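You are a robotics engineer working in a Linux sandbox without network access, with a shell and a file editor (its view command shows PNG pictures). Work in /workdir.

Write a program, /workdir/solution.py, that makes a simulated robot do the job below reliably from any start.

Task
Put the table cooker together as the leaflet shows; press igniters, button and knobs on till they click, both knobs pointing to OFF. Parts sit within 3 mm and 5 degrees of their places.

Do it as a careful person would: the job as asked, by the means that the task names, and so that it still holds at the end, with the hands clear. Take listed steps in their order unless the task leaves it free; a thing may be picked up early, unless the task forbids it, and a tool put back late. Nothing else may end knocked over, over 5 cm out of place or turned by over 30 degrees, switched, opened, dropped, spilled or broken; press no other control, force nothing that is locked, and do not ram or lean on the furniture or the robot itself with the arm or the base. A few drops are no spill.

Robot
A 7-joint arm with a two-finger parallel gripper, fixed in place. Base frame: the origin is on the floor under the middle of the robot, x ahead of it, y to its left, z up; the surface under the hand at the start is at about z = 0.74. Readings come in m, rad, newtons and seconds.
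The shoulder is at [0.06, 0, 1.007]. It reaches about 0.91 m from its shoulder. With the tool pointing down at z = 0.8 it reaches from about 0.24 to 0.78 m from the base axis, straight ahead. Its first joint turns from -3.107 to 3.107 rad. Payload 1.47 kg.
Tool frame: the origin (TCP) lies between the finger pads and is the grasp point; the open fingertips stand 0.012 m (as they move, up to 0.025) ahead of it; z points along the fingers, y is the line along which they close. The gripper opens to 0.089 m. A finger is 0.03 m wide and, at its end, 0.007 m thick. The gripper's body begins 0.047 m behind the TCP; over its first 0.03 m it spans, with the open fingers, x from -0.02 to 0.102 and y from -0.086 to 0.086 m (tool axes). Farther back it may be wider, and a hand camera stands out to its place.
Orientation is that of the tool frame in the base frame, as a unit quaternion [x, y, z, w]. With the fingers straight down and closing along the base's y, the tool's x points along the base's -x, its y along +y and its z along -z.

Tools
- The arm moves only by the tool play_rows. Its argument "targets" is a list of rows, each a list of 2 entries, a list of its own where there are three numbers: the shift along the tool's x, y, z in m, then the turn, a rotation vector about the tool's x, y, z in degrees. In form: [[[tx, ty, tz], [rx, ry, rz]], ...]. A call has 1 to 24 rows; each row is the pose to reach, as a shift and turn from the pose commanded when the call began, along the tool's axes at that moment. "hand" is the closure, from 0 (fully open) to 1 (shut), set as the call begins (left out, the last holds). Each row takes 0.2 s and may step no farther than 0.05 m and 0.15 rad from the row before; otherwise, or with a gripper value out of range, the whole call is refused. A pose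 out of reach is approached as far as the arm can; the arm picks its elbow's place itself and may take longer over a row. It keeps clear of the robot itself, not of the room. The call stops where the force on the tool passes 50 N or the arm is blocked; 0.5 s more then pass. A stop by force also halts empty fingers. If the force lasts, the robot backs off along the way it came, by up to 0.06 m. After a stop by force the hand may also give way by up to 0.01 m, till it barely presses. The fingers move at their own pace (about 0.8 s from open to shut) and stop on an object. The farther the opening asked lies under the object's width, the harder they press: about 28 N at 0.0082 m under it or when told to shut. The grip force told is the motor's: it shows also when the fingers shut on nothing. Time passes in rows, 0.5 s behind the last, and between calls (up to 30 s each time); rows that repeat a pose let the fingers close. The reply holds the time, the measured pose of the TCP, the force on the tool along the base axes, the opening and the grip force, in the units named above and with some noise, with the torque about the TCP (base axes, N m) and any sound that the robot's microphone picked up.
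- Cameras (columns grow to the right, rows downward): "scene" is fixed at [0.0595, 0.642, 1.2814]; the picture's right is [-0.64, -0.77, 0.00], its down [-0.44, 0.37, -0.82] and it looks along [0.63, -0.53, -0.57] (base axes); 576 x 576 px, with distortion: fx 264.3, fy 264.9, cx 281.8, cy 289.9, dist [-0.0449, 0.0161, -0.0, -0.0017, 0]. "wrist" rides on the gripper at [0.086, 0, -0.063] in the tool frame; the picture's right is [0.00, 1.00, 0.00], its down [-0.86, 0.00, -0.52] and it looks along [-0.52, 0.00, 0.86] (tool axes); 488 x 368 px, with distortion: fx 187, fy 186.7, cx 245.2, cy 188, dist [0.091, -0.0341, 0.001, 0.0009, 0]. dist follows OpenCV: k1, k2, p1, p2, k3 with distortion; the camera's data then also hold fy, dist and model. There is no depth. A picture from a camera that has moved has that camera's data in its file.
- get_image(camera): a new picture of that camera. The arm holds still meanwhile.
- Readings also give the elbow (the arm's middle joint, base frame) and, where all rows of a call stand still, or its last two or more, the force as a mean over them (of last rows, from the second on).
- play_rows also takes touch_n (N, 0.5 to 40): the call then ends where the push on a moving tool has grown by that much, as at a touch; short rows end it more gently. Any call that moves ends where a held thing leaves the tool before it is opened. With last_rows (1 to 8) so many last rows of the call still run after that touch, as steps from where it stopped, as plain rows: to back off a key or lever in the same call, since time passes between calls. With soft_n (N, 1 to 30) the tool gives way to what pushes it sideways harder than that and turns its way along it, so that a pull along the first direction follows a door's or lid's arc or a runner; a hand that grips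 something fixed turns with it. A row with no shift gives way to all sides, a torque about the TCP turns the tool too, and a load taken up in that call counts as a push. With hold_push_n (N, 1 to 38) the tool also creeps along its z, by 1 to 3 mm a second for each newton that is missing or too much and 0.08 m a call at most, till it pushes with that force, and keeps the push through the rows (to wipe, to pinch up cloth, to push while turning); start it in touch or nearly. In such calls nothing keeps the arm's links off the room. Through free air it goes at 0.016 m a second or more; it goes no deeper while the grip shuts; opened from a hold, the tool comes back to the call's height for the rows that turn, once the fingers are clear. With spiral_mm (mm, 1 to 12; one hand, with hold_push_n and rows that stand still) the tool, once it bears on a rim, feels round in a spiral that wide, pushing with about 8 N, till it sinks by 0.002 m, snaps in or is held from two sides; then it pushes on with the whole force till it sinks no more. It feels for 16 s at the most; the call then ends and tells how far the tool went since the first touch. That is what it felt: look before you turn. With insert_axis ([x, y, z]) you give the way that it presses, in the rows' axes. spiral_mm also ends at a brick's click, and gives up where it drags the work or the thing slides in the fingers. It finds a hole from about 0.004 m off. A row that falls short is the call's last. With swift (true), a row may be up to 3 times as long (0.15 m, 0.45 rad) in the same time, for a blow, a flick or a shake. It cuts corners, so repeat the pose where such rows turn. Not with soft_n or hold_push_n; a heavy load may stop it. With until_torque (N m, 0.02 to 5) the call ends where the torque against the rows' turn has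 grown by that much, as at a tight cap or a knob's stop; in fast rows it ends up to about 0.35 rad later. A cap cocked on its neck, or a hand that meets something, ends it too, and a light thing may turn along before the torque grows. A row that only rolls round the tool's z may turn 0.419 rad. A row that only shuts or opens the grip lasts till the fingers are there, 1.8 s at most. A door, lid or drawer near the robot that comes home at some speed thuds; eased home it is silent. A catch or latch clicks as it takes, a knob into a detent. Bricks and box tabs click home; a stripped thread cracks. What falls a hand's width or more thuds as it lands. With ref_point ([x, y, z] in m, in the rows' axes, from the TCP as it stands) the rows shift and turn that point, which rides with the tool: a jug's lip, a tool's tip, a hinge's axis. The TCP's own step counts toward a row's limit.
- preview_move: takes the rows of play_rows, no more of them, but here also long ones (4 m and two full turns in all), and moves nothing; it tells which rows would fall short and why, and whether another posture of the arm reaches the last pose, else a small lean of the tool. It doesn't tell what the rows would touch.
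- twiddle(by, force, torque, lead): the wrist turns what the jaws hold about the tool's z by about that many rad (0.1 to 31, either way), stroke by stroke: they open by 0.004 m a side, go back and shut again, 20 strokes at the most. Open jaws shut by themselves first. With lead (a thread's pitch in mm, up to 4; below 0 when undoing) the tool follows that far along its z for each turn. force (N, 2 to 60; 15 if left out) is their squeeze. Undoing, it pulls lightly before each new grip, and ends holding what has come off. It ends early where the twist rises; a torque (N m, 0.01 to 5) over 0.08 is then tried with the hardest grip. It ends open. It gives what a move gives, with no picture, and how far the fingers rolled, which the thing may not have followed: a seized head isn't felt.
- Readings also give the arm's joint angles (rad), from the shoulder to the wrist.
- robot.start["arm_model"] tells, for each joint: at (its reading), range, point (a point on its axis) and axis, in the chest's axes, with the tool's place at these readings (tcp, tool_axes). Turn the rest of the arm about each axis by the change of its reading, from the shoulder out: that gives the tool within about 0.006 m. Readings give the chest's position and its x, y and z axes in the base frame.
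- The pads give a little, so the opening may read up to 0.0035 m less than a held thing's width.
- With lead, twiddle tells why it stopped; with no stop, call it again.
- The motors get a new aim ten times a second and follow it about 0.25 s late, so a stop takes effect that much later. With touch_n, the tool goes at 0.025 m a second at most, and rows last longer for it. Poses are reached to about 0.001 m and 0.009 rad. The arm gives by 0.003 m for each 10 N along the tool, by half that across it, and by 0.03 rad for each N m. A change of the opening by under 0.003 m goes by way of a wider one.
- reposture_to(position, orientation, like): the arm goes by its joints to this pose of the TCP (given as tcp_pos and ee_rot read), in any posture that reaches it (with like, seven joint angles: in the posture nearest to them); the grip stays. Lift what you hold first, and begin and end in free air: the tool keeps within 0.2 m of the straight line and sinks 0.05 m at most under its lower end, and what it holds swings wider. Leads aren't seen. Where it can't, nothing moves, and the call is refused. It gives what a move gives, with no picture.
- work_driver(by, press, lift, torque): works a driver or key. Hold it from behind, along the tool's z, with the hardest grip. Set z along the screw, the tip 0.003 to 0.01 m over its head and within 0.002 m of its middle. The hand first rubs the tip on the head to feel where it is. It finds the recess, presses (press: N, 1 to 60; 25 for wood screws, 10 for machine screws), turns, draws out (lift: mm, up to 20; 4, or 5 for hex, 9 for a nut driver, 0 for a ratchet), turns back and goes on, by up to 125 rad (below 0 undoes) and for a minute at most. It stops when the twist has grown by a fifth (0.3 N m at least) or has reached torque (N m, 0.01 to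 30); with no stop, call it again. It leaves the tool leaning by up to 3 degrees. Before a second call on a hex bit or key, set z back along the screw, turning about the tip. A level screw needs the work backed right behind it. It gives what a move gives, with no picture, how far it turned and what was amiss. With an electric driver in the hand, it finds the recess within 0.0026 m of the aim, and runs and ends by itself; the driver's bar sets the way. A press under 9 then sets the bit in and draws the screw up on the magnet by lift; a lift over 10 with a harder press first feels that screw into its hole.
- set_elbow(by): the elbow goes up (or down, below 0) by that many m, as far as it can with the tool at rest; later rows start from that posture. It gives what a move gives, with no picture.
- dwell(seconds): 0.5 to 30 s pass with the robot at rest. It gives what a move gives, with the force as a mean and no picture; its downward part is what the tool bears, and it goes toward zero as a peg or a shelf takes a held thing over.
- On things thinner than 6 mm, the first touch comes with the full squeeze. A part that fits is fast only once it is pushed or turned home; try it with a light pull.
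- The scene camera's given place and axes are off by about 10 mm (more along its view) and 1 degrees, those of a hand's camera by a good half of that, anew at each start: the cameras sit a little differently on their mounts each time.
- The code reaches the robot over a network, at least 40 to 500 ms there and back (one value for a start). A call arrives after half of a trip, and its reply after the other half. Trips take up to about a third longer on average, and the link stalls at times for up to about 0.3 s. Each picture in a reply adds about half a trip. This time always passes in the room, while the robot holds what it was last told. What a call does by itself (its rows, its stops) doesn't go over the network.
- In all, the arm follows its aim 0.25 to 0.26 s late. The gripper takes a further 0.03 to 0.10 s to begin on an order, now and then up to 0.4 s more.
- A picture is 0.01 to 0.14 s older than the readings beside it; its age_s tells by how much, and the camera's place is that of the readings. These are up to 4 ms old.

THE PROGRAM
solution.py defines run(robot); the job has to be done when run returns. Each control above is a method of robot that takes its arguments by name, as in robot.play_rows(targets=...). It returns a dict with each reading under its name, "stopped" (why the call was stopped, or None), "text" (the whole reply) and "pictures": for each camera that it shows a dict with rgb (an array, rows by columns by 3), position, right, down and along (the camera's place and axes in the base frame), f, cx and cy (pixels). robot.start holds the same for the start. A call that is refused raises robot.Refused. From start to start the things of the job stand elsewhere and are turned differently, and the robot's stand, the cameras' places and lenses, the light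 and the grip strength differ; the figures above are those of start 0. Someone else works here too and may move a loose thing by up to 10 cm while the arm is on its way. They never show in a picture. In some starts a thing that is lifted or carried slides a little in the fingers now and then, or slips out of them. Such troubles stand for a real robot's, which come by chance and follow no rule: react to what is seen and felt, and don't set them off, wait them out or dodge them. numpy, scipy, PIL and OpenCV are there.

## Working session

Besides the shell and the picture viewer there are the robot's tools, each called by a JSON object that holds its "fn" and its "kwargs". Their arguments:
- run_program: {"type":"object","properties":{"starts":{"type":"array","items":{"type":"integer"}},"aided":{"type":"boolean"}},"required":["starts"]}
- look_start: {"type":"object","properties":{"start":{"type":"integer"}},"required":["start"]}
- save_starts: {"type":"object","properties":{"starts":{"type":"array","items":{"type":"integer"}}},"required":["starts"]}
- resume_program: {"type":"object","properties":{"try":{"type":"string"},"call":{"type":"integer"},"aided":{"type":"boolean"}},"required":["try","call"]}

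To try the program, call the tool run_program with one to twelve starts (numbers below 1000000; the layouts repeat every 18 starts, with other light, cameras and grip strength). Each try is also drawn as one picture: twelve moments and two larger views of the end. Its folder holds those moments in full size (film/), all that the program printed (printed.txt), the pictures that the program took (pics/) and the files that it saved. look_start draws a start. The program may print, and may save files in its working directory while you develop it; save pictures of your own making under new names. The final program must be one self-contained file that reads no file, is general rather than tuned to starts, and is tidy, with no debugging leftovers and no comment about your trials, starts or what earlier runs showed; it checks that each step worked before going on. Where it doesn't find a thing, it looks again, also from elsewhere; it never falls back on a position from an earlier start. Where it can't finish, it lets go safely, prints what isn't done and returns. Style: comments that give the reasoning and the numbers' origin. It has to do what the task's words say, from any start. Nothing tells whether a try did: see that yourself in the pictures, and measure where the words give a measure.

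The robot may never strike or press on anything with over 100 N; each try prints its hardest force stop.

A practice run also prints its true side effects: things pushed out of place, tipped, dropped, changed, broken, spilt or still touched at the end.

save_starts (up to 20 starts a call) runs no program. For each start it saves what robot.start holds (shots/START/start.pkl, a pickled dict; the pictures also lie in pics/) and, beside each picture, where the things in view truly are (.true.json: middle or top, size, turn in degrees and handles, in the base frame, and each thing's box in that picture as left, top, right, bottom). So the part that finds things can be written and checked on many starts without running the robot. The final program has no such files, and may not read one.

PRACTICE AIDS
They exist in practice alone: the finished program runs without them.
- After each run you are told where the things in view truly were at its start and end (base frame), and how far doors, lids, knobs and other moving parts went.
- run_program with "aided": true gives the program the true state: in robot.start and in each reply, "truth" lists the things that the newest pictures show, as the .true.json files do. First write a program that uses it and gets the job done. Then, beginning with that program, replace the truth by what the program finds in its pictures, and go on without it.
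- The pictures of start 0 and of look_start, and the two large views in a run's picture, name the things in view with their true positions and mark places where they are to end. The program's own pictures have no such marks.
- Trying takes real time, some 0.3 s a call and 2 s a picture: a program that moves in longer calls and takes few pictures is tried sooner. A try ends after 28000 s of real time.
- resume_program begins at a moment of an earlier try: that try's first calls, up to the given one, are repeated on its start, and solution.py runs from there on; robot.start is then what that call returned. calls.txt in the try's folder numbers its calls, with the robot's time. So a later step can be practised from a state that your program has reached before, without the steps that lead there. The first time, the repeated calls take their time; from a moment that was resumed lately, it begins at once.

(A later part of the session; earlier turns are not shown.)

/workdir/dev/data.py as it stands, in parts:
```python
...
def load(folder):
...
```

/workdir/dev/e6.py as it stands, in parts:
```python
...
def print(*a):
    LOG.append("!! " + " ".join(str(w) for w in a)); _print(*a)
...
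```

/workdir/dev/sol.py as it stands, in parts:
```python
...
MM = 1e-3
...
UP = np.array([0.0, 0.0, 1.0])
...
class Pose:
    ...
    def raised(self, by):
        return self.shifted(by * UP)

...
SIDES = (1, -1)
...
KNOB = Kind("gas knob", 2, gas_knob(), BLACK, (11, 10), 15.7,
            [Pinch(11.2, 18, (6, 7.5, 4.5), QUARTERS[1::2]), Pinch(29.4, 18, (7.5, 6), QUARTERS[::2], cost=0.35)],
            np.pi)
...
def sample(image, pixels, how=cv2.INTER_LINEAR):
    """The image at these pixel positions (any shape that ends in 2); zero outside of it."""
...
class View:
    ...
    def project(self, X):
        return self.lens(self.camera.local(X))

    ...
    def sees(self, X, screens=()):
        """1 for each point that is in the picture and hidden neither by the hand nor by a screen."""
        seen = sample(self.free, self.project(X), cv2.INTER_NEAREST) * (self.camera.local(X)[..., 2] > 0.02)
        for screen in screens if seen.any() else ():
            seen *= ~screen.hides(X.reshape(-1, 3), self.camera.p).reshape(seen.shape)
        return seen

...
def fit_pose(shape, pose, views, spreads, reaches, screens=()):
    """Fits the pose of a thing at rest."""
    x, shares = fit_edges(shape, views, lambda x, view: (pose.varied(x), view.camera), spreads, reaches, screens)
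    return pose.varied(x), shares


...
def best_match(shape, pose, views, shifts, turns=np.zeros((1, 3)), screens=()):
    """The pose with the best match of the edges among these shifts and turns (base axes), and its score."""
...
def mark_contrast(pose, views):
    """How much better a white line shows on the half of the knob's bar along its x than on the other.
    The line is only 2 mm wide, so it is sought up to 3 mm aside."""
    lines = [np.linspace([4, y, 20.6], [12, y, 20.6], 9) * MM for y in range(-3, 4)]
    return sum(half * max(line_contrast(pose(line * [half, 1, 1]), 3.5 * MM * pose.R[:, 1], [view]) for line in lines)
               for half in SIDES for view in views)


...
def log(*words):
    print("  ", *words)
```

```bash
cd /workdir/dev; sed -n 330,560p src/i_job.py
```

```text
            if height < rim and not seat.clicks:
                self.centre(tool)
                log("centred", np.round((arm.pose.p - tool.p) / MM, 1), arm.reply["ft_force"])
        if seat.clicks:
            home = arm.clicked or height < seat.entry - 2 * MM and self.press_home(tool)
        else:
            if plan.drop + 1.5 * MM < height < seat.entry - 2 * MM:
                height = self.lower(tool, depth)
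            home = height < seat.entry - 1.5 * MM
        if home:
            self.ease_off()
            return True
        arm.shift(0.02 * UP, 2 * MM, touch_n=8)
        if first_touch > seat.entry + 2 * MM:
            # It hangs lower than it looks, so it has slid along the line of sight, where the camera can't tell.
            sight = self.mover.grip.seen_along(arm.mount)
            slide = sight * (first_touch - seat.entry) / max(-tool.R[2] @ sight, 0.7)
            self.mover.grip = self.mover.grip.slid(np.array([*slide, 0, 0, 0]))
        return False

    def centre(self, tool):
        """The spiral pushes a stack of loose parts to the end of their play, which adds up to 3 mm.  This draws
        them back, in steps of 1 mm and with no more than a few newtons."""
        arm = self.arm
        self.ease_off()
        for _ in range(6):
            off = (tool.p - arm.pose.p) * [1, 1, 0]
            if norm(off) < 0.6 * MM or unit(off) @ arm.reply["ft_force"] < -4:
                break
            arm.shift(MM * unit(off) + GIVE * max(arm.push, 0) * UP)

    def press_home(self, tool):
        """Presses the held part down till it clicks.  Without a click it may be beside its pin, so it gets a
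        light pull; if it holds, it may still be jammed askew, so it is gripped afresh and pressed once more."""
        arm = self.arm
        for afresh in (False, True):
            if afresh:
                arm.set_hand(self.mover.grip.opening(1.5 * MM))
                self.lower(tool, 1.5 * MM)
                arm.set_hand(0)
            arm.shift((tool.p[2] - 6 * MM - arm.pose.p[2]) * UP, MM, touch_n=20)
            log("push", np.round((arm.pose.p - tool.p) / MM, 1), arm.clicked, arm.reply["ft_force"])
            if arm.clicked:
                return True
            self.ease_off()
            pulled = arm.shift(6 * MM * UP, MM, touch_n=5)
            log("pull", np.round((arm.pose.p - tool.p) / MM, 1), pulled)
            if not pulled:
                return False
        return arm.pose.p[2] - tool.p[2] < 4 * MM

    def ease_off(self):
        """Takes back what the arm has given, or it would spring down as the fingers open."""
        for _ in range(3):
            if self.arm.push > 4:
                self.arm.shift(GIVE * (self.arm.push - 2) * UP)

    def release(self):
        part, grip, arm = self.mover.held, self.mover.grip, self.arm
        part.pose, part.views, part.inspected, part.score = arm.pose @ grip.part, [], False, 0.4
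        arm.set_hand(grip.opening(RELEASE_GAP))
        self.mover.held = None
        if part.kind.disc and part.pose.lying:  # it may lean on the fingertips as it falls
            arm.shift(-0.03 * arm.pose.axis, 3 * MM)
        arm.shift(0.015 * rising(arm.pose), 5 * MM)
        arm.shift((HOVER - 0.015) * UP, 0.02)

    def set_down(self, plan):
        """Puts the held part on a free place."""
        tool = plan.goal @ self.mover.grip.tool
        self.mover.travel(tool.raised(0.025))
        self.lower(tool, plan.drop - 3 * MM)
        log("set down", round((self.arm.pose.p[2] - tool.p[2]) / MM, 1), plan.drop)
        self.release()

    def in_place(self, seat, views, least):
        """Whether the views show the part in its seat, with at least this share of its edges.  Seen at a
        slant, a part that sits too high seems shifted."""
        kind, goal, screens = seat.kind, seat.part.pose, self.table.screens(seat.part)
        start = best_match(kind.shape, goal, views, grid(8 * MM, 8 * MM, MM), screens=screens)[0]
        sway = min(0.05, 2 * MM / kind.foot) if kind is not IGNITER else 0.01
        fits = [fit_pose(kind.shape, pose, views, [0.002, 0.002, 0.0002, tilt, tilt, 0.1 if kind.period else 1e-5],
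                         (2, 1.5, 1), screens) for pose, tilt in ((goal, 0.002), (goal, sway), (start, sway))]
        # Black on black, a cap's two rims can be mixed up and seem tilted: that has to fit clearly better.
        pose, shares = fits[np.argmax([fit[1][:, 0].mean() - handicap for fit, handicap in zip(fits, (0, 0.11, 0.12))])]
        off, turned = norm(pose.p - goal.p), norm(turn_vector(pose.R @ goal.R.T))
        log("seated", np.round(goal.local(pose.p) / MM, 1), np.round(turn_vector(pose.R @ goal.R.T) / DEG, 1), np.round([f[1][:, 0].mean() for f in fits], 2), round(mark_contrast(pose, views), 2) if kind is KNOB else "")
        return (shares[:, 0].mean() > least and off < 3 * MM and turned < 4.5 * DEG
                and (kind is not KNOB or mark_contrast(pose, views) > 0))

    def check(self, seat, views, least=0.25):
        """Whether a fitted part sits; in doubt it is looked at from more sides.  If not, it counts as loose again."""
        part = seat.part
        if (self.in_place(seat, views, least + 0.12)
                or self.in_place(seat, self.mover.close_ups(part.middle, 0.16) or views, least)):
            return True
        if seat.clicks and self.arm.clicked:  # it is fast, and can't be taken off again without force
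            print(f"The {seat.name} has clicked on, but the pictures leave in doubt whether it sits right.")
            return True
        seat.part = part.seat = None
        self.inspect(part)
        return False

    def review(self, near=None):
        """Looks again at the loose parts of both burners, or of one that is near a point, as far as they
        lie open to view.  Returns whether any has been knocked out of its seat."""
        knocked = False
        for side in SIDES:
            well = self.table.cooker.pose(np.array([WELL_X, side * WELL_Y, 10]) * MM)
            seats = [seat for seat in self.seats if seat.part and not seat.clicks and seat.pose.p[1] * side > 0]
            if not seats or near is not None and norm((near - well)[:2]) > 0.13:
                continue
            views = self.mover.close_ups(well, 0.2)
            if views:
                self.follow_cooker(views[len(views) // 2])
            for seat in seats:
                screens = self.table.screens(seat.part)
                shown = [view for view in views if seen_edges(seat.kind.shape, seat.part.pose, view, screens)[2] > 0.45]
                log("review", seat.name, len(shown))
                if shown and not self.check(seat, shown):
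                    print(f"The {seat.name} is no longer in its place.")
                    knocked = True
        return knocked

    def fit(self, seat):
        """One go at a seat: either the part goes in, or it is brought to where it can be gripped for that."""
        part, tried = self.locate(seat), seat.tried
        for _ in range(3):
            plan, direct = self.planner.plan_move(part, seat, tried)
            tool = part.pose @ plan.grip.tool
            log(seat.name, "direct" if direct else "halt", "R", round(norm(part.pose.p[:2]), 2), "tilt", round(part.pose.tilt / DEG), "lean", round(angle_between(tool.axis, -UP) / DEG), round(angle_between((plan.goal @ plan.grip.tool).axis, -UP) / DEG), "roll", round(self.arm.roll(tool), 1), round(self.arm.roll(plan.goal @ plan.grip.tool), 1), np.round(plan.goal.p, 3))
            tried.append(tool)
            if self.hover(part, plan.grip):
                break
            tried.pop()
        else:
            raise Trouble("each look showed it differently")
        self.pick(part, plan.grip)
        if not direct:
            self.carry(plan, 0.04)
            self.set_down(plan)
            tried.clear()
        elif any(self.insert(seat, plan) for _ in range(3)):
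            self.release()
            seat.part, part.seat, part.pose = part, seat, plan.goal
            # A part that lies open to view shows over half of its edges; jammed askew, a third still fit.
            if not self.check(seat, [self.arm.look()], 0.25 if seat.clicks else 0.36):
                raise Trouble("it doesn't sit in its place")
        else:
            raise Trouble("it didn't go into its place")

    def free_hand(self, lost):
        """Looks for a part that has slipped out, or puts away what is still held."""
        part, mover = self.mover.held, self.mover
        if part and not lost:
            with suppress(Lost):
                for plan in self.planner.put_aways(part, mover.grip):
                    with suppress(NoWay):
                        return self.set_down(plan)
                raise Hopeless(f"there is no free place for the {part.kind.name}")
        if part:
            # The loss is told a moment late, so the part lies somewhat back along the way.
            point = (self.arm.pose @ mover.grip.part).p
            back = (part.pose.p - point) * [1, 1, 0]
            log("lost at", np.round(point, 3), self.arm.width)
            mover.held = None
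            self.table.parts.remove(part)
            self.arm.shift(0.03 * UP, hand=0)
            self.search_fallen(part.kind, point + unit(back) * min(norm(back), 0.06), 0.1)

    def recover(self, trouble):
        """After a step that went wrong: frees the hand, and looks at what the mishap may have moved."""
        where, touched = self.arm.pose.p, self.mover.held or isinstance(trouble, Bump)
        self.free_hand(isinstance(trouble, Lost))
        if isinstance(trouble, Bump):
            self.search_around(where, 0.125)
        if touched:
            self.review(where)

    @property
    def open_seats(self):
        return [seat for seat in self.seats if not seat.part]

    def assemble(self):
        """Fills the seats in their order, till a last look finds every part in its place."""
        trouble = None
        while self.open_seats or self.review():
            seat = self.open_seats[0]
            seat.attempts += 1
            if seat.attempts > ATTEMPTS:
                raise Hopeless(f"{ATTEMPTS} attempts at the {seat.name} have failed")
            try:
                if trouble:
                    self.recover(trouble)
                trouble = None
                self.fit(self.open_seats[0])
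            except Hopeless:
                raise
            except Trouble as error:
                print(f"{seat.name}: {error}")
                trouble = error

    def withdraw(self):
        """Leaves the hand empty and well above everything.  If no free place can be reached for a held
        part, it is let down on the cooker's middle."""
        arm, mover = self.arm, self.mover
        with suppress(Trouble):
            self.free_hand(False)
        with suppress(Trouble):
            if mover.held:
                over = Pose(self.table.cooker.pose(0.12 * UP), arm.pose.R)
                arm.follow(arm.rows_to(mover.lifted(arm.pose, over.p[2])))
                arm.follow(arm.rows_to(over))
                arm.shift(-0.12 * UP, 5 * MM, touch_n=3)
                self.release()
        with suppress(Trouble):
            arm.shift(max(self.table.z + 0.25 - arm.pose.p[2], 0) * UP, 0.02)


def run(robot):
    job = Job(robot)
    try:
        job.survey(job.find_cooker())
        job.assemble()
    except (Trouble, robot.Refused) as trouble:
        print(f"Stopping: {trouble}")
    job.withdraw()
    names = ", ".join(seat.name for seat in job.open_seats)
    print(f"Not done: {names}." if names else "The cooker is assembled.")
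```

```bash
cd /workdir/runs; grep -n -B14 -A22 "other end" 036_start197/log.txt | cut -c1-170; echo ------; grep -n -B10 -A18 "other end" 036_start199/log.txt | cut -c1-170; cd /workdir/dev; grep -n -A22 "^def mark_contrast" src/*.py; grep -n "mark_contrast" src/*.py | cut -c1-160
```

```text
89-[263 p53 t452] touch 0.7 drop 0.0 False
90-[267 p54 t456] seated [ 0.8 -0.5  0. ] [0.  0.  0.1] [0.73 0.73 0.74] 
91-[267 p54 t456] right pan support direct R 0.59 tilt 0 lean 0 0 roll 0.3 -0.4 [ 0.226 -0.439  0.792]
92-[269 p55 t461] hover [-0.   0.1  0.2] 0 0.72 0.68 3
93-[273 p55 t468] grip 5.9 5.6 [-0.1  0.3  0.2] [-0.3, -0.3, -0.1]
94-[278 p56 t477] in hand [0.76 0.6 ] [ 0.2  0.1 -0.1] [ 0.  -0.3 -0.2] 0.5
95-[278 p56 t477] cooker [-0.9 -0.1  0. ] 0.91
96-[281 p56 t481] over [ 0.1 -0.   0.1] [-0.2  0.2  0.2]
97-[282 p56 t484] touch 0.2 drop 0.0 False
98-[286 p57 t488] seated [-0.4 -1.   0. ] [ 0.  -0.  -0.1] [0.71 0.72 0.72] 
99-[286 p57 t488] left gas knob direct R 0.35 tilt 0 lean 0 0 roll -1.1 1.5 [ 0.272 -0.245  0.799]
100-[288 p58 t492] hover [0.1 0.  0. ] 0 0.65 0.6 3
101-[295 p58 t502] grip 30.3 29.4 [-0.5  0.  -0.5] [0.2, 0.2, 0.9]
102-[299 p59 t510] in hand [0.77 0.53] [-0.7  0.1 -0.2] [-0.1 -1.8  0.1] 1.0
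103:!! left gas knob: its mark is at the other end
104-[301 p59 t521] set down -0.2 0.0
105-[311 p62 t537] cooker [-0.   0.3  0. ] 0.91
106-[311 p62 t537] review left drip ring 3
107-[311 p62 t537] seated [-0.4  0.4  0.3] [ 0. -0. -0.] [0.67 0.69 0.7 ] 
108-[311 p62 t537] review large burner body 0
109-[311 p62 t537] review large flame crown 0
110-[311 p62 t537] review large flame cap 3
111-[311 p62 t537] seated [0.  0.2 0.1] [0. 0. 0.] [0.63 0.65 0.56] 
112-[311 p62 t537] review left pan support 3
113-[311 p62 t537] seated [ 0.8 -0.4  0.1] [ 0. -0.  0.] [0.77 0.77 0.77] 
114-[311 p62 t537] left gas knob direct R 0.56 tilt 0 lean 0 0 roll -1.5 1.5 [ 0.272 -0.245  0.799]
115-[314 p63 t545] hover [-0.2 -0.4  0. ] 0 0.55 0.63 3
116-[318 p63 t552] grip 30.3 29.4 [ 0.4  0.1 -0.1] [-0.3, 0.3, 1.1]
117-[324 p64 t565] in hand [0.83 0.6 ] [-0.5  0.1  0.1] [ 0.  -1.4 -0.1] 0.7
118-[324 p64 t565] cooker [-0.1  0.5  0. ] 0.8
119-[325 p64 t567] over [ 0.1 -0.1 -0. ] [ 0.  -0.4  0.1]
120-[326 p64 t570] touch 0.8 drop 0.0 True
121-[330 p65 t574] seated [0.  0.7 0. ] [ 0.  -0.   1.4] [0.79 0.79 0.79] 1.37
122-[337 p68 t589] fallen [([0.461, -0.13, 0.757], 0, -167, np.float64(0.57))]
123-[337 p68 t589] right gas knob direct R 0.48 tilt 0 lean 0 0 roll -1.4 -0.5 [ 0.152 -0.366  0.799]
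124-[339 p69 t597] hover [ 0.1 -0.1  0. ] 0 0.57 0.58 3
125-[344 p69 t605] grip 11.9 11.2 [ 0.4  0.2 -0.3] [0.6, 0.0, -0.3]
------
114-[343 p70 t483] short: ach, approached as far as the arm can: row 1 (row 1: the arm would meet the robot's body; short by 0.019 m and 0.0 rad) joints all
115-[344 p70 t484] short: ach, approached as far as the arm can: row 1 (row 1: the arm would meet the robot's body; short by 0.018 m and 0.0 rad) joints all
116-[345 p70 t484] short: ach, approached as far as the arm can: row 1 (row 1: the arm would meet the robot's body; short by 0.019 m and 0.0 rad) joints all
117-[346 p70 t485] short: ach, approached as far as the arm can: row 1 (row 1: the arm would meet the robot's body; short by 0.019 m and 0.0 rad) joints all
118-[346 p70 t485] short by [  5.6   6.3 -17.1] 
119-!! right gas knob: the arm fell short of it
120-[347 p70 t486] right gas knob direct R 0.35 tilt 28 lean 11 20 roll 0.1 -1.7 [ 0.366 -0.051  0.799]
121-[351 p71 t494] hover [-0.  -0.  -0.1] 28 0.62 0.59 3
122-[355 p71 t499] grip 29.9 29.4 [ 0.2 -0.4 -0. ] [-0.5, 0.0, -0.6]
123-[359 p72 t504] in hand [0.72 0.56] [ 0.1  0.2 -0.5] [-0.4  0.4  0.2] 0.7
124:!! right gas knob: its mark is at the other end
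125-[363 p72 t518] set down 0.8 0.0
126-[372 p75 t531] cooker [-0.3  0.  -0. ] 0.92
127-[372 p75 t531] review right drip ring 3
128-[372 p75 t531] seated [ 0.7 -0.1  0.2] [ 0. -0. -0.] [0.7 0.7 0.7] 
129-[372 p75 t531] review small burner body 0
130-[372 p75 t531] review small flame crown 0
131-[372 p75 t531] review small flame cap 3
132-[372 p75 t531] seated [-0.3  0.4  0.1] [-0.  0. -0.] [0.71 0.71 0.61] 
133-[372 p75 t531] review right pan support 3
134-[372 p75 t531] seated [-0.2  1.   0.1] [0.1 0.  0.3] [0.76 0.77 0.77] 
135-[378 p78 t541] fallen [([0.38, -0.266, 0.758], 0, 145, np.float64(0.6))]
136-[378 p78 t541] right gas knob direct R 0.46 tilt 0 lean 0 0 roll 1.5 -0.2 [ 0.366 -0.051  0.799]
137-[380 p79 t545] hover [-0.   0.   0.1] 0 0.6 0.56 3
138-[386 p79 t552] grip 12.1 11.2 [ 0.2 -0.1 -0.4] [0.1, 1.0, 0.3]
139-[390 p80 t559] in hand [0.73 0.56] [-0.   0.3 -0.2] [ 0.1 -0.8  0.2] 0.4
140-[390 p80 t559] cooker [ 0.  -0.1 -0. ] 0.92
141-[395 p80 t563] over [0.8 0.3 0.9] [-0.3 -0.2  0. ]
142-[396 p80 t565] touch 9.0 drop 0.0 False
src/g_parts.py:139:def mark_contrast(pose, views):
src/g_parts.py-140-    """How much better a white line shows on the half of the knob's bar along its x than on the other.
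src/g_parts.py-141-    The line is only 2 mm wide, so it is sought up to 3 mm aside."""
src/g_parts.py-142-    lines = [np.linspace([4, y, 20.6], [12, y, 20.6], 9) * MM for y in range(-3, 4)]
src/g_parts.py-143-    return sum(half * max(line_contrast(pose(line * [half, 1, 1]), 3.5 * MM * pose.R[:, 1], [view]) for line in lines)
src/g_parts.py-144-               for half in SIDES for view in views)
src/g_parts.py-145-
src/g_parts.py-146-
src/g_parts.py-147-def groove_contrast(pose, views):
src/g_parts.py-148-    """How much better the dark groove round a lying igniter shows 11.2 mm from its foot than as far from its top."""
src/g_parts.py-149-    total = 0.0
src/g_parts.py-150-    for view in views:
src/g_parts.py-151-        across = unit(np.cross(pose.axis, view.camera.p - pose.p))
src/g_parts.py-152-        arc = 5.1 * MM * level(spread(-0.5, 0.5, 0.25))[:, :2] @ [np.cross(across, pose.axis), across]
src/g_parts.py-153-        for sign, z in ((-1, 11.2), (1, 6.6)):
src/g_parts.py-154-            total += sign * line_contrast(pose(z * MM * UP) + arc, 2 * MM * pose.axis, [view])
src/g_parts.py-155-    return total
src/g_parts.py-156-
src/g_parts.py-157-
src/g_parts.py-158-def roughness(line, view):
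src/g_parts.py-159-    """How far the brightness at each of a line of points, about 1 mm apart, is from that of its neighbours."""
src/g_parts.py-160-    shades = sample(view.shades, view.project(line))[:, 0]
src/g_parts.py-161-    return np.abs(shades - ndimage.gaussian_filter1d(shades, 2))
src/g_parts.py:110:    if kind is KNOB and mark_contrast(pose, views) < 0:
src/g_parts.py:139:def mark_contrast(pose, views):
src/i_job.py:287:        if part.kind is KNOB and mark_contrast(part.pose, [view]) < -0.4:
src/i_job.py:416:        log("seated", np.round(goal.local(pose.p) / MM, 1), np.round(turn_vector(pose.R @ goal.R.T) / DEG, 1), np.round([f[1][:, 0].mean() for 
src/i_job.py:418:                and (kind is not KNOB or mark_contrast(pose, views) > 0))
```

```bash
cd /workdir/dev; cat data.py; cat sheet.py; cat /tmp/s0.py
```

```text
from sol import *
import pickle, glob, os, time
def runs():
    return {int(d.split('start')[1]):d for d in sorted(glob.glob('/workdir/runs/00[67]_start*'))}
def merged_truth(d):
    out=[]
    for T in [d['start'].get('truth') or []]+[t for _,t in d['truth']]:
        for t in T:
            if not any(o['name']==t['name'] and norm(np.array(o['centre'])-t['centre'])<0.003 for o in out): out.append(t)
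    return out
def load(folder):
    d=pickle.load(open(folder+'/rec.pkl','rb')); mount=Mount(d['start'])
    views=[View(r['picture'],mount,r['reply']) if r['wrist'] else View(r['picture']) for r in d['rec']]
    first=[View(d['start']['pictures']['scene']),View(d['start']['pictures']['wrist'],mount,d['start'])]
    cache=folder+'/cal.pkl'
    if os.path.exists(cache): mount.reported,mount.bias,mount.error,cooker=pickle.load(open(cache,'rb'))
    else:
        cooker=calibrate(mount,[v for v in views if v.mount][:6],spot_cooker(first,0.8)[0]); pickle.dump((mount.reported,mount.bias,mount.error,cooker),open(cache,'wb'))
    for v in views+first: v.update()
    sc=[]
    for view in [v for v in views if v.mount][:6]:
        points, tangents, _ = seen_edges(COOKER, cooker, view, ())
        offsets, good = find_edges(view, *image_normals(view, view.camera.inverse() @ cooker, points, tangents), 2); sc+=list(np.abs(offsets[good]))
    mount.slack=np.clip(2*np.percentile(sc,80),SLACK,1.1)
    return d,mount,first,views,cooker,merged_truth(d) if 'truth' in d else []
def setup(folder):
    d,mount,first,views,cooker,T=load(folder)
    table=Table(); table.cooker=Body(COOKER,cooker); table.frame=cooker; table.z=cooker.p[2]-COOKER_HEIGHT
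    cache=folder+'/tab.pkl'
    if os.path.exists(cache): L,table.grey,B=pickle.load(open(cache,'rb'))
    else:
        table.leaflet=Body(LEAFLET,spot_leaflet(first+views[:6],cooker)); fit_leaflet(views[:15],table); L=table.leaflet.pose
        table.grey=table_grey(views[6:15],table); B=[b.pose for b in find_boards(views[6:15],table)]
        pickle.dump((L,table.grey,B),open(cache,'wb'))
    table.leaflet=Body(LEAFLET,L); table.boards=[Body(BOARD,b) for b in B]
    return d,mount,views,table,T
import pickle, cv2, numpy as np, sys
P=pickle.load(open(sys.argv[1]+'/rec.pkl','rb'))['rec']
idx=eval(sys.argv[2]) if len(sys.argv)>2 else range(len(P))
idx=[i for i in idx if i<len(P)]
cols=int(sys.argv[3]) if len(sys.argv)>3 else 4
I=[]
for i in idx:
    im=(255*(P[i]['rgb'][...,::-1]/255.)**0.75).astype('u1').copy()
    if im.shape[0]!=368: im=cv2.resize(im,(368,368)); im=np.pad(im,((0,0),(0,120),(0,0)))
    cv2.putText(im,f"{i} {P[i].get('tag','')}",(5,20),0,0.6,(255,0,255),2); I.append(im)
while len(I)%cols: I.append(0*I[0])
cv2.imwrite('/workdir/view/a.png',np.vstack([np.hstack(I[r:r+cols]) for r in range(0,len(I),cols)]))
from data import *
np.set_printoptions(precision=3,suppress=True,linewidth=200)
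def state(run,call,filled):
    d,mount,W,table,T=setup('/workdir/runs/'+run)
    class R: start=d['start']
    arm=Arm(R); arm.mount=mount
    mover=Mover(arm,table); pl=Planner(mover)
    area = table.cooker.pose(grid(0.31, 0.56, 2.5 * MM) + [0.06, 0, -0.045])
    c='/workdir/runs/'+run+'/parts.pkl'
    if not os.path.exists(c): pickle.dump([(KINDS.index(p.kind),p.pose,p.score) for p in sightings(KINDS,W[6:15]+W[:6],table,area,table.screens())],open(c,'wb'))
    table.parts=[Part(KINDS[k],p,(),s) for k,p,s in pickle.load(open(c,'rb'))]
    seats=leaflet_steps()
    for seat in seats[:filled]:
        part=max([p for p in table.parts if p.kind is seat.kind and not p.seat],key=lambda p:p.score)
        part.pose=table.cooker.pose@seat.pose; part.seat=seat; seat.part=part
    arm.take([st for st in d['states'] if st[0]<=call and st[1]!='get_image'][-1][4])
    return arm,table,mover,pl,seats
def why(mover,goal,most):
    arm=mover.arm
    start_room, least = mover.free_room(arm.pose, arm.angles), min(0, arm.spare_reach(arm.pose) - 2 * MM)
    for corners in mover.ways(goal):
        path, postures = mover.rows_through(corners)
        if not path: print(len(corners),'no trace'); continue
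        ends = (arm.pose, start_room), (goal, max(mover.free_room(goal, postures[-1]), 0))
        margins = 0.015 + 0.07 * np.maximum(np.abs(np.diff([arm.angles, *postures], axis=0)).max(1) - 0.25, 0)
        for end, room in ends: margins = np.minimum(margins, [room - MM + 0.3 * norm(pose.p - end.p) for pose in path])
        r=np.array([mover.free_room(p,a) for p,a in zip(path,postures)])-margins
        print(len(corners),round(corners[0].p[2],2),'twist',round(twist(postures[-1]),2),'spare',round(min(map(arm.spare_reach, path)),3),'room',r.min().round(3),r.argmin(),len(path))
```

```bash
cd /workdir/dev; cat > /tmp/m1.py <<'E'
import pickle,cv2,numpy as np
I=[]
for run,idx in (('036_start197',(58,59,63,64)),('036_start199',(71,72,79,80))):
    P=pickle.load(open('/workdir/runs/'+run+'/rec.pkl','rb'))['rec']
    row=[]
    for i in idx:
        im=(255*(P[i]['rgb'][...,::-1]/255.)**0.7).astype('u1')[150:350,145:345].copy()
        im=cv2.resize(im,None,fx=2,fy=2,interpolation=cv2.INTER_CUBIC); cv2.putText(im,f"{run[-3:]} p{i}",(5,20),0,0.6,(255,0,255),2); row.append(im)
    I.append(np.hstack(row))
cv2.imwrite('/workdir/view/a.png',np.vstack(I))
E
python3 /tmp/m1.py
```

```text
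(no output)
```

View /workdir/view/a.png

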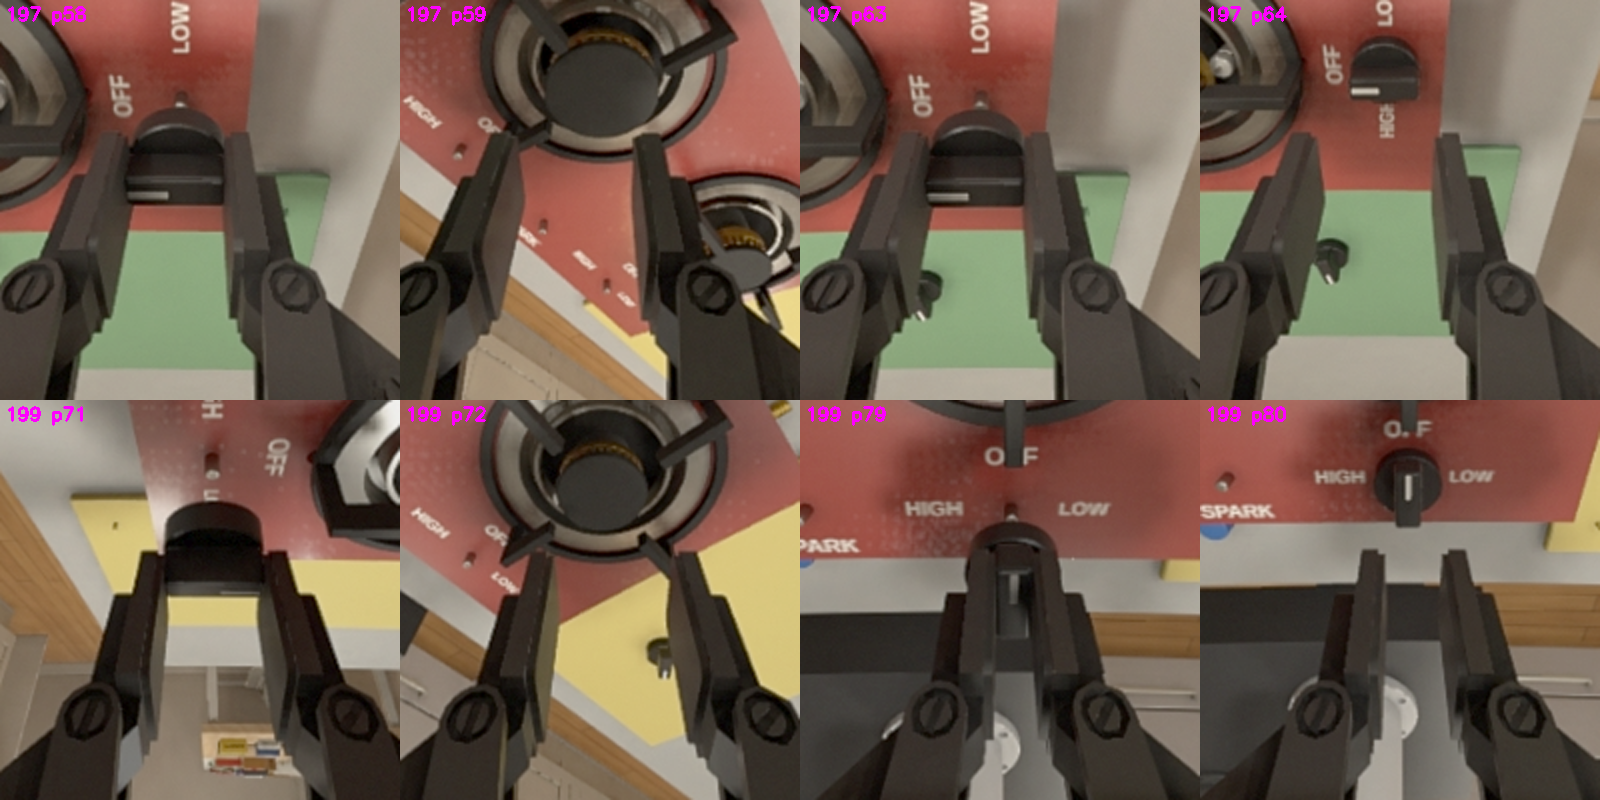

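```bash
cd /workdir/dev; sed -n 85,140p src/g_parts.py; grep -n -B2 -A40 "^class Grip" src/h_grips.py
```

```text
def laid_flat(kind, pose, table, screens):
    """A lying part's pose, made level and let down to the ground under its middle."""
    middle = pose(kind.shape.height / 2 * UP)
    middle[2] = table.heights(middle[None], screens)[0] + kind.shape.radius
    R = align(pose.axis, level(heading(pose.axis))) @ pose.R
    return Pose(middle - kind.shape.height / 2 * R[:, 2], R)


def fit_part(kind, pose, views, table, screens):
    """The part with its pose refined.  Its score tells how well the edges and the colour agree."""
    def refine(pose, flat):
        sway = 0.002 if flat or kind is IGNITER and not pose.lying else min(0.12, 3 * MM / kind.foot)
        spreads = [0.004, 0.004, 0.0002 if flat else 0.002, sway, sway, 0.1 if kind.period or pose.lying else 1e-5]
        return fit_pose(kind.shape, pose, views, spreads, (3, 2, 1.5, 1), screens)

    def evidence(pose, shares):
        """How many more edge points fit than by chance, in the mean view."""
        return np.mean([len(seen_edges(kind.shape, pose, view, screens)[0]) for view in views] * (shares[:, 0] - 0.3))

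    def end_for_end(pose):
        return Pose(pose((kind.barrel.z0 + kind.barrel.z1) * UP), pose.R @ turn([np.pi, 0, 0]))

    pose, shares = refine(pose, rests_flat(kind, pose, table, screens))
    if kind is KNOB and mark_contrast(pose, views) < 0:
        pose = Pose(pose.p, pose.R @ spin(np.pi))
    flat = False
    if abs(pose.tilt - np.pi / 2) < 20 * DEG:
        # An igniter's axis is only 5 mm over the ground, and pictures may tell its height no better.
        level_fit = refine(laid_flat(kind, pose, table, screens), True)
        flat = level_fit[1][:, 0].mean() > shares[:, 0].mean() - (0.2 if kind is IGNITER else 0.05)
        pose, shares = level_fit if flat else (pose, shares)
    # A round part's outline is much the same from both ends; its marks tell which is the top.
    if kind.disc and not pose.lying:
        pose = end_for_end(pose) if other_face_up(kind, pose, views, table, screens) else pose
    elif pose.lying or pose.inverted:
        other = refine(end_for_end(pose), flat)
        if (groove_contrast(pose, views) if kind is IGNITER else port_contrast(kind, pose, views) if kind in CROWNS
                else evidence(pose, shares) + 2 - evidence(*other)) < 0:
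            pose, shares = other
    share = shares[:, 0] @ shares[:, 1] / (shares[:, 1].sum() + 0.2)
    return Part(kind, pose, views, share * colour_match(kind, pose, views, table, screens) ** 0.5)


def line_contrast(line, aside, views):
    """How much brighter a line of points shows than its neighbours to both sides, summed over the views."""
    total = 0.0
    for view in views:
        middle, left, right = (sample(view.shades, view.project(line + k * aside))[:, 0].mean() for k in (0, 1, -1))
        total += (middle - (left + right) / 2) * view.sees(line).min()
    return total


def mark_contrast(pose, views):
    """How much better a white line shows on the half of the knob's bar along its x than on the other.
11-
12-
13:class Grip:
14-    """The tool's pose on a part (tool, in the part's frame), with the spot that the pads close on.
15-    The grips of one family differ only by a turn that leaves the part looking the same."""
16-
17-    def __init__(self, tool, spot, width, cost=0.0, family=None, gap=APPROACH_GAP):
18-        self.tool, self.spot, self.width, self.cost, self.family = tool, spot, width, cost, family or self
19-        self.part, self.ready = tool.inverse(), self.opening(gap)
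20-        self.margin = TIGHT if gap == APPROACH_GAP else 0  # a last resort goes by touch
21-
22-    def opening(self, gap):
23-        return min(self.width + 2 * gap, OPEN)
24-
25-    def seen_along(self, mount):
26-        """The hand camera's line of sight to the spot, in tool axes."""
27-        return unit(self.part(self.spot) - mount.camera.p)
28-
29-    def slid(self, x):
30-        """This grip after the part has shifted by x[:3] and turned about the spot by x[3:], in tool axes."""
31-        spot = Pose(self.part(self.spot))
32-        return Grip((spot.varied(x) @ spot.inverse() @ self.part).inverse(), self.spot, self.width)
33-
34-
35-def pad_depth(lean, aside, depth):
36-    """How far behind the fingers' end a spot lies that is by aside off their middle, toward their lower
37-    corner, and by depth over that corner."""
38-    return (depth - (HALF_FINGER - aside) * abs(np.sin(lean))) / np.cos(lean)
39-
40-
41-def pinch_pose(spot, closing, lean, aside, on_pad, width):
42-    """The tool that closes on the spot along the heading closing, leaned about that line."""
43-    R = hand_down(closing + np.pi / 2, lean * level(closing + np.pi))
44-    return Pose(spot - R @ [aside * np.sign(lean), 0, fingertip(width) - on_pad], R)
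45-
46-
47-def standing_grips(part):
48-    for pinch, lean in itertools.product(part.kind.pinches, LEANS):
49-        aside = min(0.02 * abs(np.sin(lean)), 9 * MM)
50-        for closing, (rank, depth), flip in itertools.product(pinch.headings, enumerate(pinch.depths),
51-                                                              (0, np.pi) if pinch.spot[:2].any() else (0,)):
52-            spot, on_pad = spin(closing) @ pinch.spot, pad_depth(lean, aside, depth)
53-            if on_pad >= LEAST_PAD:
```

```bash
cd /workdir/runs; grep -l "other end" */log.txt; echo; cat 02[6-9]*/log.txt 03*/log.txt | grep '^!!' | sed -E 's/^!! (left |right |large |small )?//' | sed -E 's/[0-9]+/N/g' | sort | uniq -c | sort -rn | head -70; grep -h -B1 -A3 "gas knob direct" 03*/log.txt 02[6-9]*/log.txt | grep -E "grip (29|30)" | wc -l
```

```text
017_start55/log.txt
027_start135/log.txt
036_start197/log.txt
036_start199/log.txt

     78 The cooker is assembled.
     29 flame cap: there is no clear way for the arm
     11 burner body: it slipped out of the fingers
     11 No loose small burner body is known; looking over the table again.
      8 flame crown: there is no clear way for the arm
      8 drip ring: it slipped out of the fingers
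      5 igniter: the cooker was no longer where it had been seen
      5 flame crown: it slipped out of the fingers
      5 flame cap: it slipped out of the fingers
      5 The cooker is not to be made out; looking again.
      4 gas knob: its mark is at the other end
      4 burner body: it didn't go into its place
      3 pan support: it slipped out of the fingers
      3 gas knob: there is no clear way for the arm
      3 gas knob: the fingers closed to N mm instead of N mm
      3 flame cap: the fingers closed to N mm instead of N mm
      3 drip ring: the small burner body was no longer where it had been seen
      3 burner body: the fingers met something on their way down
      3 No loose igniter is known; looking over the table again.
      3 No loose gas knob is known; looking over the table again.
      3 GAVE UP small flame cap N attempts at the small flame cap have failed
      2 gas knob: the arm fell short of it
      2 flame crown: the fingers closed to N mm instead of N mm
      2 burner body: there is no clear way for the arm
      2 burner body: the small burner body was no longer where it had been seen
      2 burner body: the fingers closed to N mm instead of N mm
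      2 GAVE UP large flame cap there is no room to grip the large flame cap
      1 spark button: the fingers closed to N mm instead of N mm
      1 spark button: it didn't go into its place
      1 gas knob: the gas knob was no longer where it had been seen
      1 gas knob: it didn't go into its place
      1 flame crown: the small flame crown was no longer where it had been seen
      1 flame crown: it doesn't sit in its place
      1 flame cap: the arm fell short of its aim
      1 flame cap: it doesn't sit in its place
      1 flame cap: it didn't go into its place
      1 drip ring: it has slid in the fingers
      1 drip ring: it didn't go into its place
      1 The small flame crown is no longer in its place.
      1 Stopping: there is no room to grip the gas knob
      1 Stopping: the cooker is not to be found
      1 Stopping: no loose igniter is to be found
      1 Stopping: N attempts at the small flame cap have failed
      1 Stopping: N attempts at the small burner body have failed
      1 Not done: small flame cap, left pan support, right pan support, left gas knob, right gas knob, spark button.
      1 Not done: small burner body, large flame crown, small flame crown, large flame cap, small flame cap, left pan support, right pan support, left gas knob, right gas knob, spark button.
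      1 Not done: right igniter, left drip ring, right drip ring, large burner body, small burner body, large flame crown, small flame crown, large flame cap, small flame cap, left pan support, right pan support, left gas knob, right gas knob, spark button.
      1 Not done: right gas knob, spark button.
      1 Not done: left igniter, right igniter, left drip ring, right drip ring, large burner body, small burner body, large flame crown, small flame crown, large flame cap, small flame cap, left pan support, right pan support, left gas knob, right gas knob, spark button.
      1 No loose pan support is known; looking over the table again.
      1 GAVE UP small flame cap not seen
17
```

```bash
cd /workdir/dev; cat > /tmp/m2.py <<'E'
from data import *
import re,sys
def ridge(pose, views):
    lines = [np.linspace([4, y, 20.6], [12, y, 20.6], 9) * MM for y in range(-3, 4)]
    def c(line, view):
        m,l,r=(sample(view.shades, view.project(line + k * 3.5*MM*pose.R[:,1]))[:, 0].mean() for k in (0, 1, -1))
        return (m-max(l,r))*view.sees(line).min()
    return sum(half * max(max(c(pose(line * [half, 1, 1]), view) for line in lines),0) for half in SIDES for view in views)
for f in sorted(glob.glob('/workdir/runs/03[3-6]_*')+glob.glob('/workdir/runs/02[789]_*')):
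    if not os.path.exists(f+'/rec.pkl'): continue
    L=open(f+'/log.txt').read().splitlines()
    todo=[];cur=None
    for l in L:
        if ' direct ' in l or ' halt ' in l:
            cur=None
            if 'gas knob direct' in l: cur=[np.array(re.findall(r'\[([^\]]*)\]$',l)[0].split(),float),None]
        elif cur and '] grip ' in l: cur[1]=float(l.split('] grip ')[1].split()[0])
        elif cur and 'in hand' in l and cur[1]>20 or cur and 'in hand' in l and '033' in f: todo.append((int(re.findall(r' p(\d+) ',l)[0])-1,cur[0],cur[1]))
    if not todo: continue
    try: d,mount,first,views,cooker,T=load(f)
    except Exception as e: print(f,'fail'); continue
    for i,p,w in todo:
        v=views[i]
        pose=Pose(p+0.03*UP,cooker.R)
        g=np.array([[x,y,z] for x in range(-3,4) for y in range(-3,4) for z in (0,)])*MM
        pose=best_match(KNOB.shape,pose,[v],g)[0]
        pose,sh=fit_pose(KNOB.shape,pose,[v],[0.002,0.002,0.0005,0.02,0.02,0.05],(2,1.5,1))
        print(f[-12:],i,w,round(sh[0,0],2),'old',[round(float(mark_contrast(pose.raised(z*MM),[v])),1) for z in (-1.5,-.7,0,.7,1.5)],'ridge',[round(float(ridge(pose.raised(z*MM),[v])),1) for z in (-1.5,-.7,0,.7,1.5)],flush=True)
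E
export OMP_NUM_THREADS=1 OPENBLAS_NUM_THREADS=1; PYTHONPATH=.:$PYTHONPATH timeout 550 python3 /tmp/m2.py
```

```text
033_start159 58 11.7 0.76 old [1.5, 1.5, 1.5, 1.4, 1.3] ridge [1.3, 1.3, 1.3, 1.2, 1.1]
033_start159 61 11.9 0.55 old [1.1, 1.2, 1.2, 1.1, 1.1] ridge [1.0, 1.1, 1.1, 1.0, 1.0]
033_start160 58 12.1 0.69 old [1.5, 1.6, 1.7, 1.7, 1.6] ridge [1.5, 1.6, 1.6, 1.6, 1.5]
033_start160 61 30.0 0.79 old [-0.1, -0.5, -0.2, 0.1, 0.0] ridge [-0.1, -0.5, -0.1, 0.0, 0.0]
033_start161 65 30.1 0.5 old [1.4, 1.4, 1.3, 1.2, 1.2] ridge [1.3, 1.2, 1.1, 1.0, 0.9]
033_start161 66 30.1 0.84 old [1.2, 1.4, 1.3, 1.4, 1.4] ridge [1.3, 1.2, 1.3, 1.4, 1.4]
033_start161 69 12.1 0.65 old [0.8, 0.9, 1.0, 1.0, 0.9] ridge [0.8, 0.9, 0.9, 0.9, 0.9]
033_start162 72 11.9 0.65 old [0.8, 0.8, 0.8, 0.8, 0.7] ridge [0.7, 0.7, 0.7, 0.7, 0.6]
033_start162 79 12.0 0.78 old [1.0, 1.2, 1.3, 1.3, 1.4] ridge [1.0, 1.2, 1.3, 1.3, 1.3]
033_start163 64 11.9 0.6 old [-0.0, -0.0, -0.0, -0.0, 0.0] ridge [-0.1, -0.1, -0.1, -0.0, 0.0]
033_start163 67 11.8 0.8 old [1.4, 1.5, 1.6, 1.6, 1.6] ridge [1.2, 1.3, 1.4, 1.4, 1.4]
033_start174 58 12.0 0.71 old [1.3, 1.4, 1.5, 1.5, 1.5] ridge [1.2, 1.3, 1.4, 1.4, 1.4]
033_start174 65 11.8 0.69 old [1.5, 1.6, 1.7, 1.7, 1.7] ridge [1.3, 1.4, 1.5, 1.5, 1.4]
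033_start186 72 12.2 0.3 old [1.3, 1.3, 1.4, 1.4, 1.4] ridge [1.2, 1.2, 1.2, 1.3, 1.3]
033_start186 75 11.9 0.67 old [1.4, 1.5, 1.6, 1.7, 1.7] ridge [1.3, 1.3, 1.4, 1.4, 1.4]
033_start191 72 11.9 0.76 old [1.2, 1.3, 1.4, 1.4, 1.4] ridge [1.1, 1.2, 1.2, 1.2, 1.2]
033_start191 75 12.0 0.76 old [1.5, 1.6, 1.7, 1.7, 1.6] ridge [1.5, 1.6, 1.7, 1.7, 1.6]
034_start171 64 30.1 0.68 old [1.5, 1.6, 1.6, 1.4, 0.0] ridge [1.5, 1.5, 1.3, 1.1, 0.0]
034_start179 58 30.3 0.46 old [0.0, 0.0, 0.0, 0.0, 0.0] ridge [0.0, 0.0, 0.0, 0.0, 0.0]
034_start181 67 30.0 0.64 old [-0.4, -0.4, -0.3, -0.1, -0.1] ridge [0.0, 0.0, 0.0, 0.0, 0.0]
035_start178 61 30.0 0.8 old [0.5, 1.2, 1.2, 1.2, 1.2] ridge [0.6, 1.1, 1.1, 1.2, 1.2]
036_start189 69 29.9 0.78 old [-0.3, 0.0, 0.0, 0.0, 0.0] ridge [-0.2, 0.0, 0.0, 0.0, 0.0]
036_start192 66 29.9 0.75 old [-0.7, -0.6, -0.3, 0.1, 0.0] ridge [-0.7, -0.6, -0.2, 0.0, 0.0]
036_start194 68 30.0 0.61 old [1.8, 1.8, 1.8, 1.8, 0.0] ridge [1.6, 1.6, 1.5, 1.6, 0.0]
036_start197 58 30.3 0.7 old [-0.7, -0.4, 0.0, 0.0, 0.0] ridge [-0.6, -0.3, 0.0, 0.0, 0.0]
036_start197 63 30.3 0.78 old [-0.7, -0.6, -0.2, 0.1, 0.1] ridge [-0.6, -0.5, -0.1, 0.0, 0.0]
036_start199 71 29.9 0.38 old [-0.2, -0.4, -0.4, -0.4, -0.3] ridge [0.0, 0.0, 0.0, 0.0, 0.0]
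```

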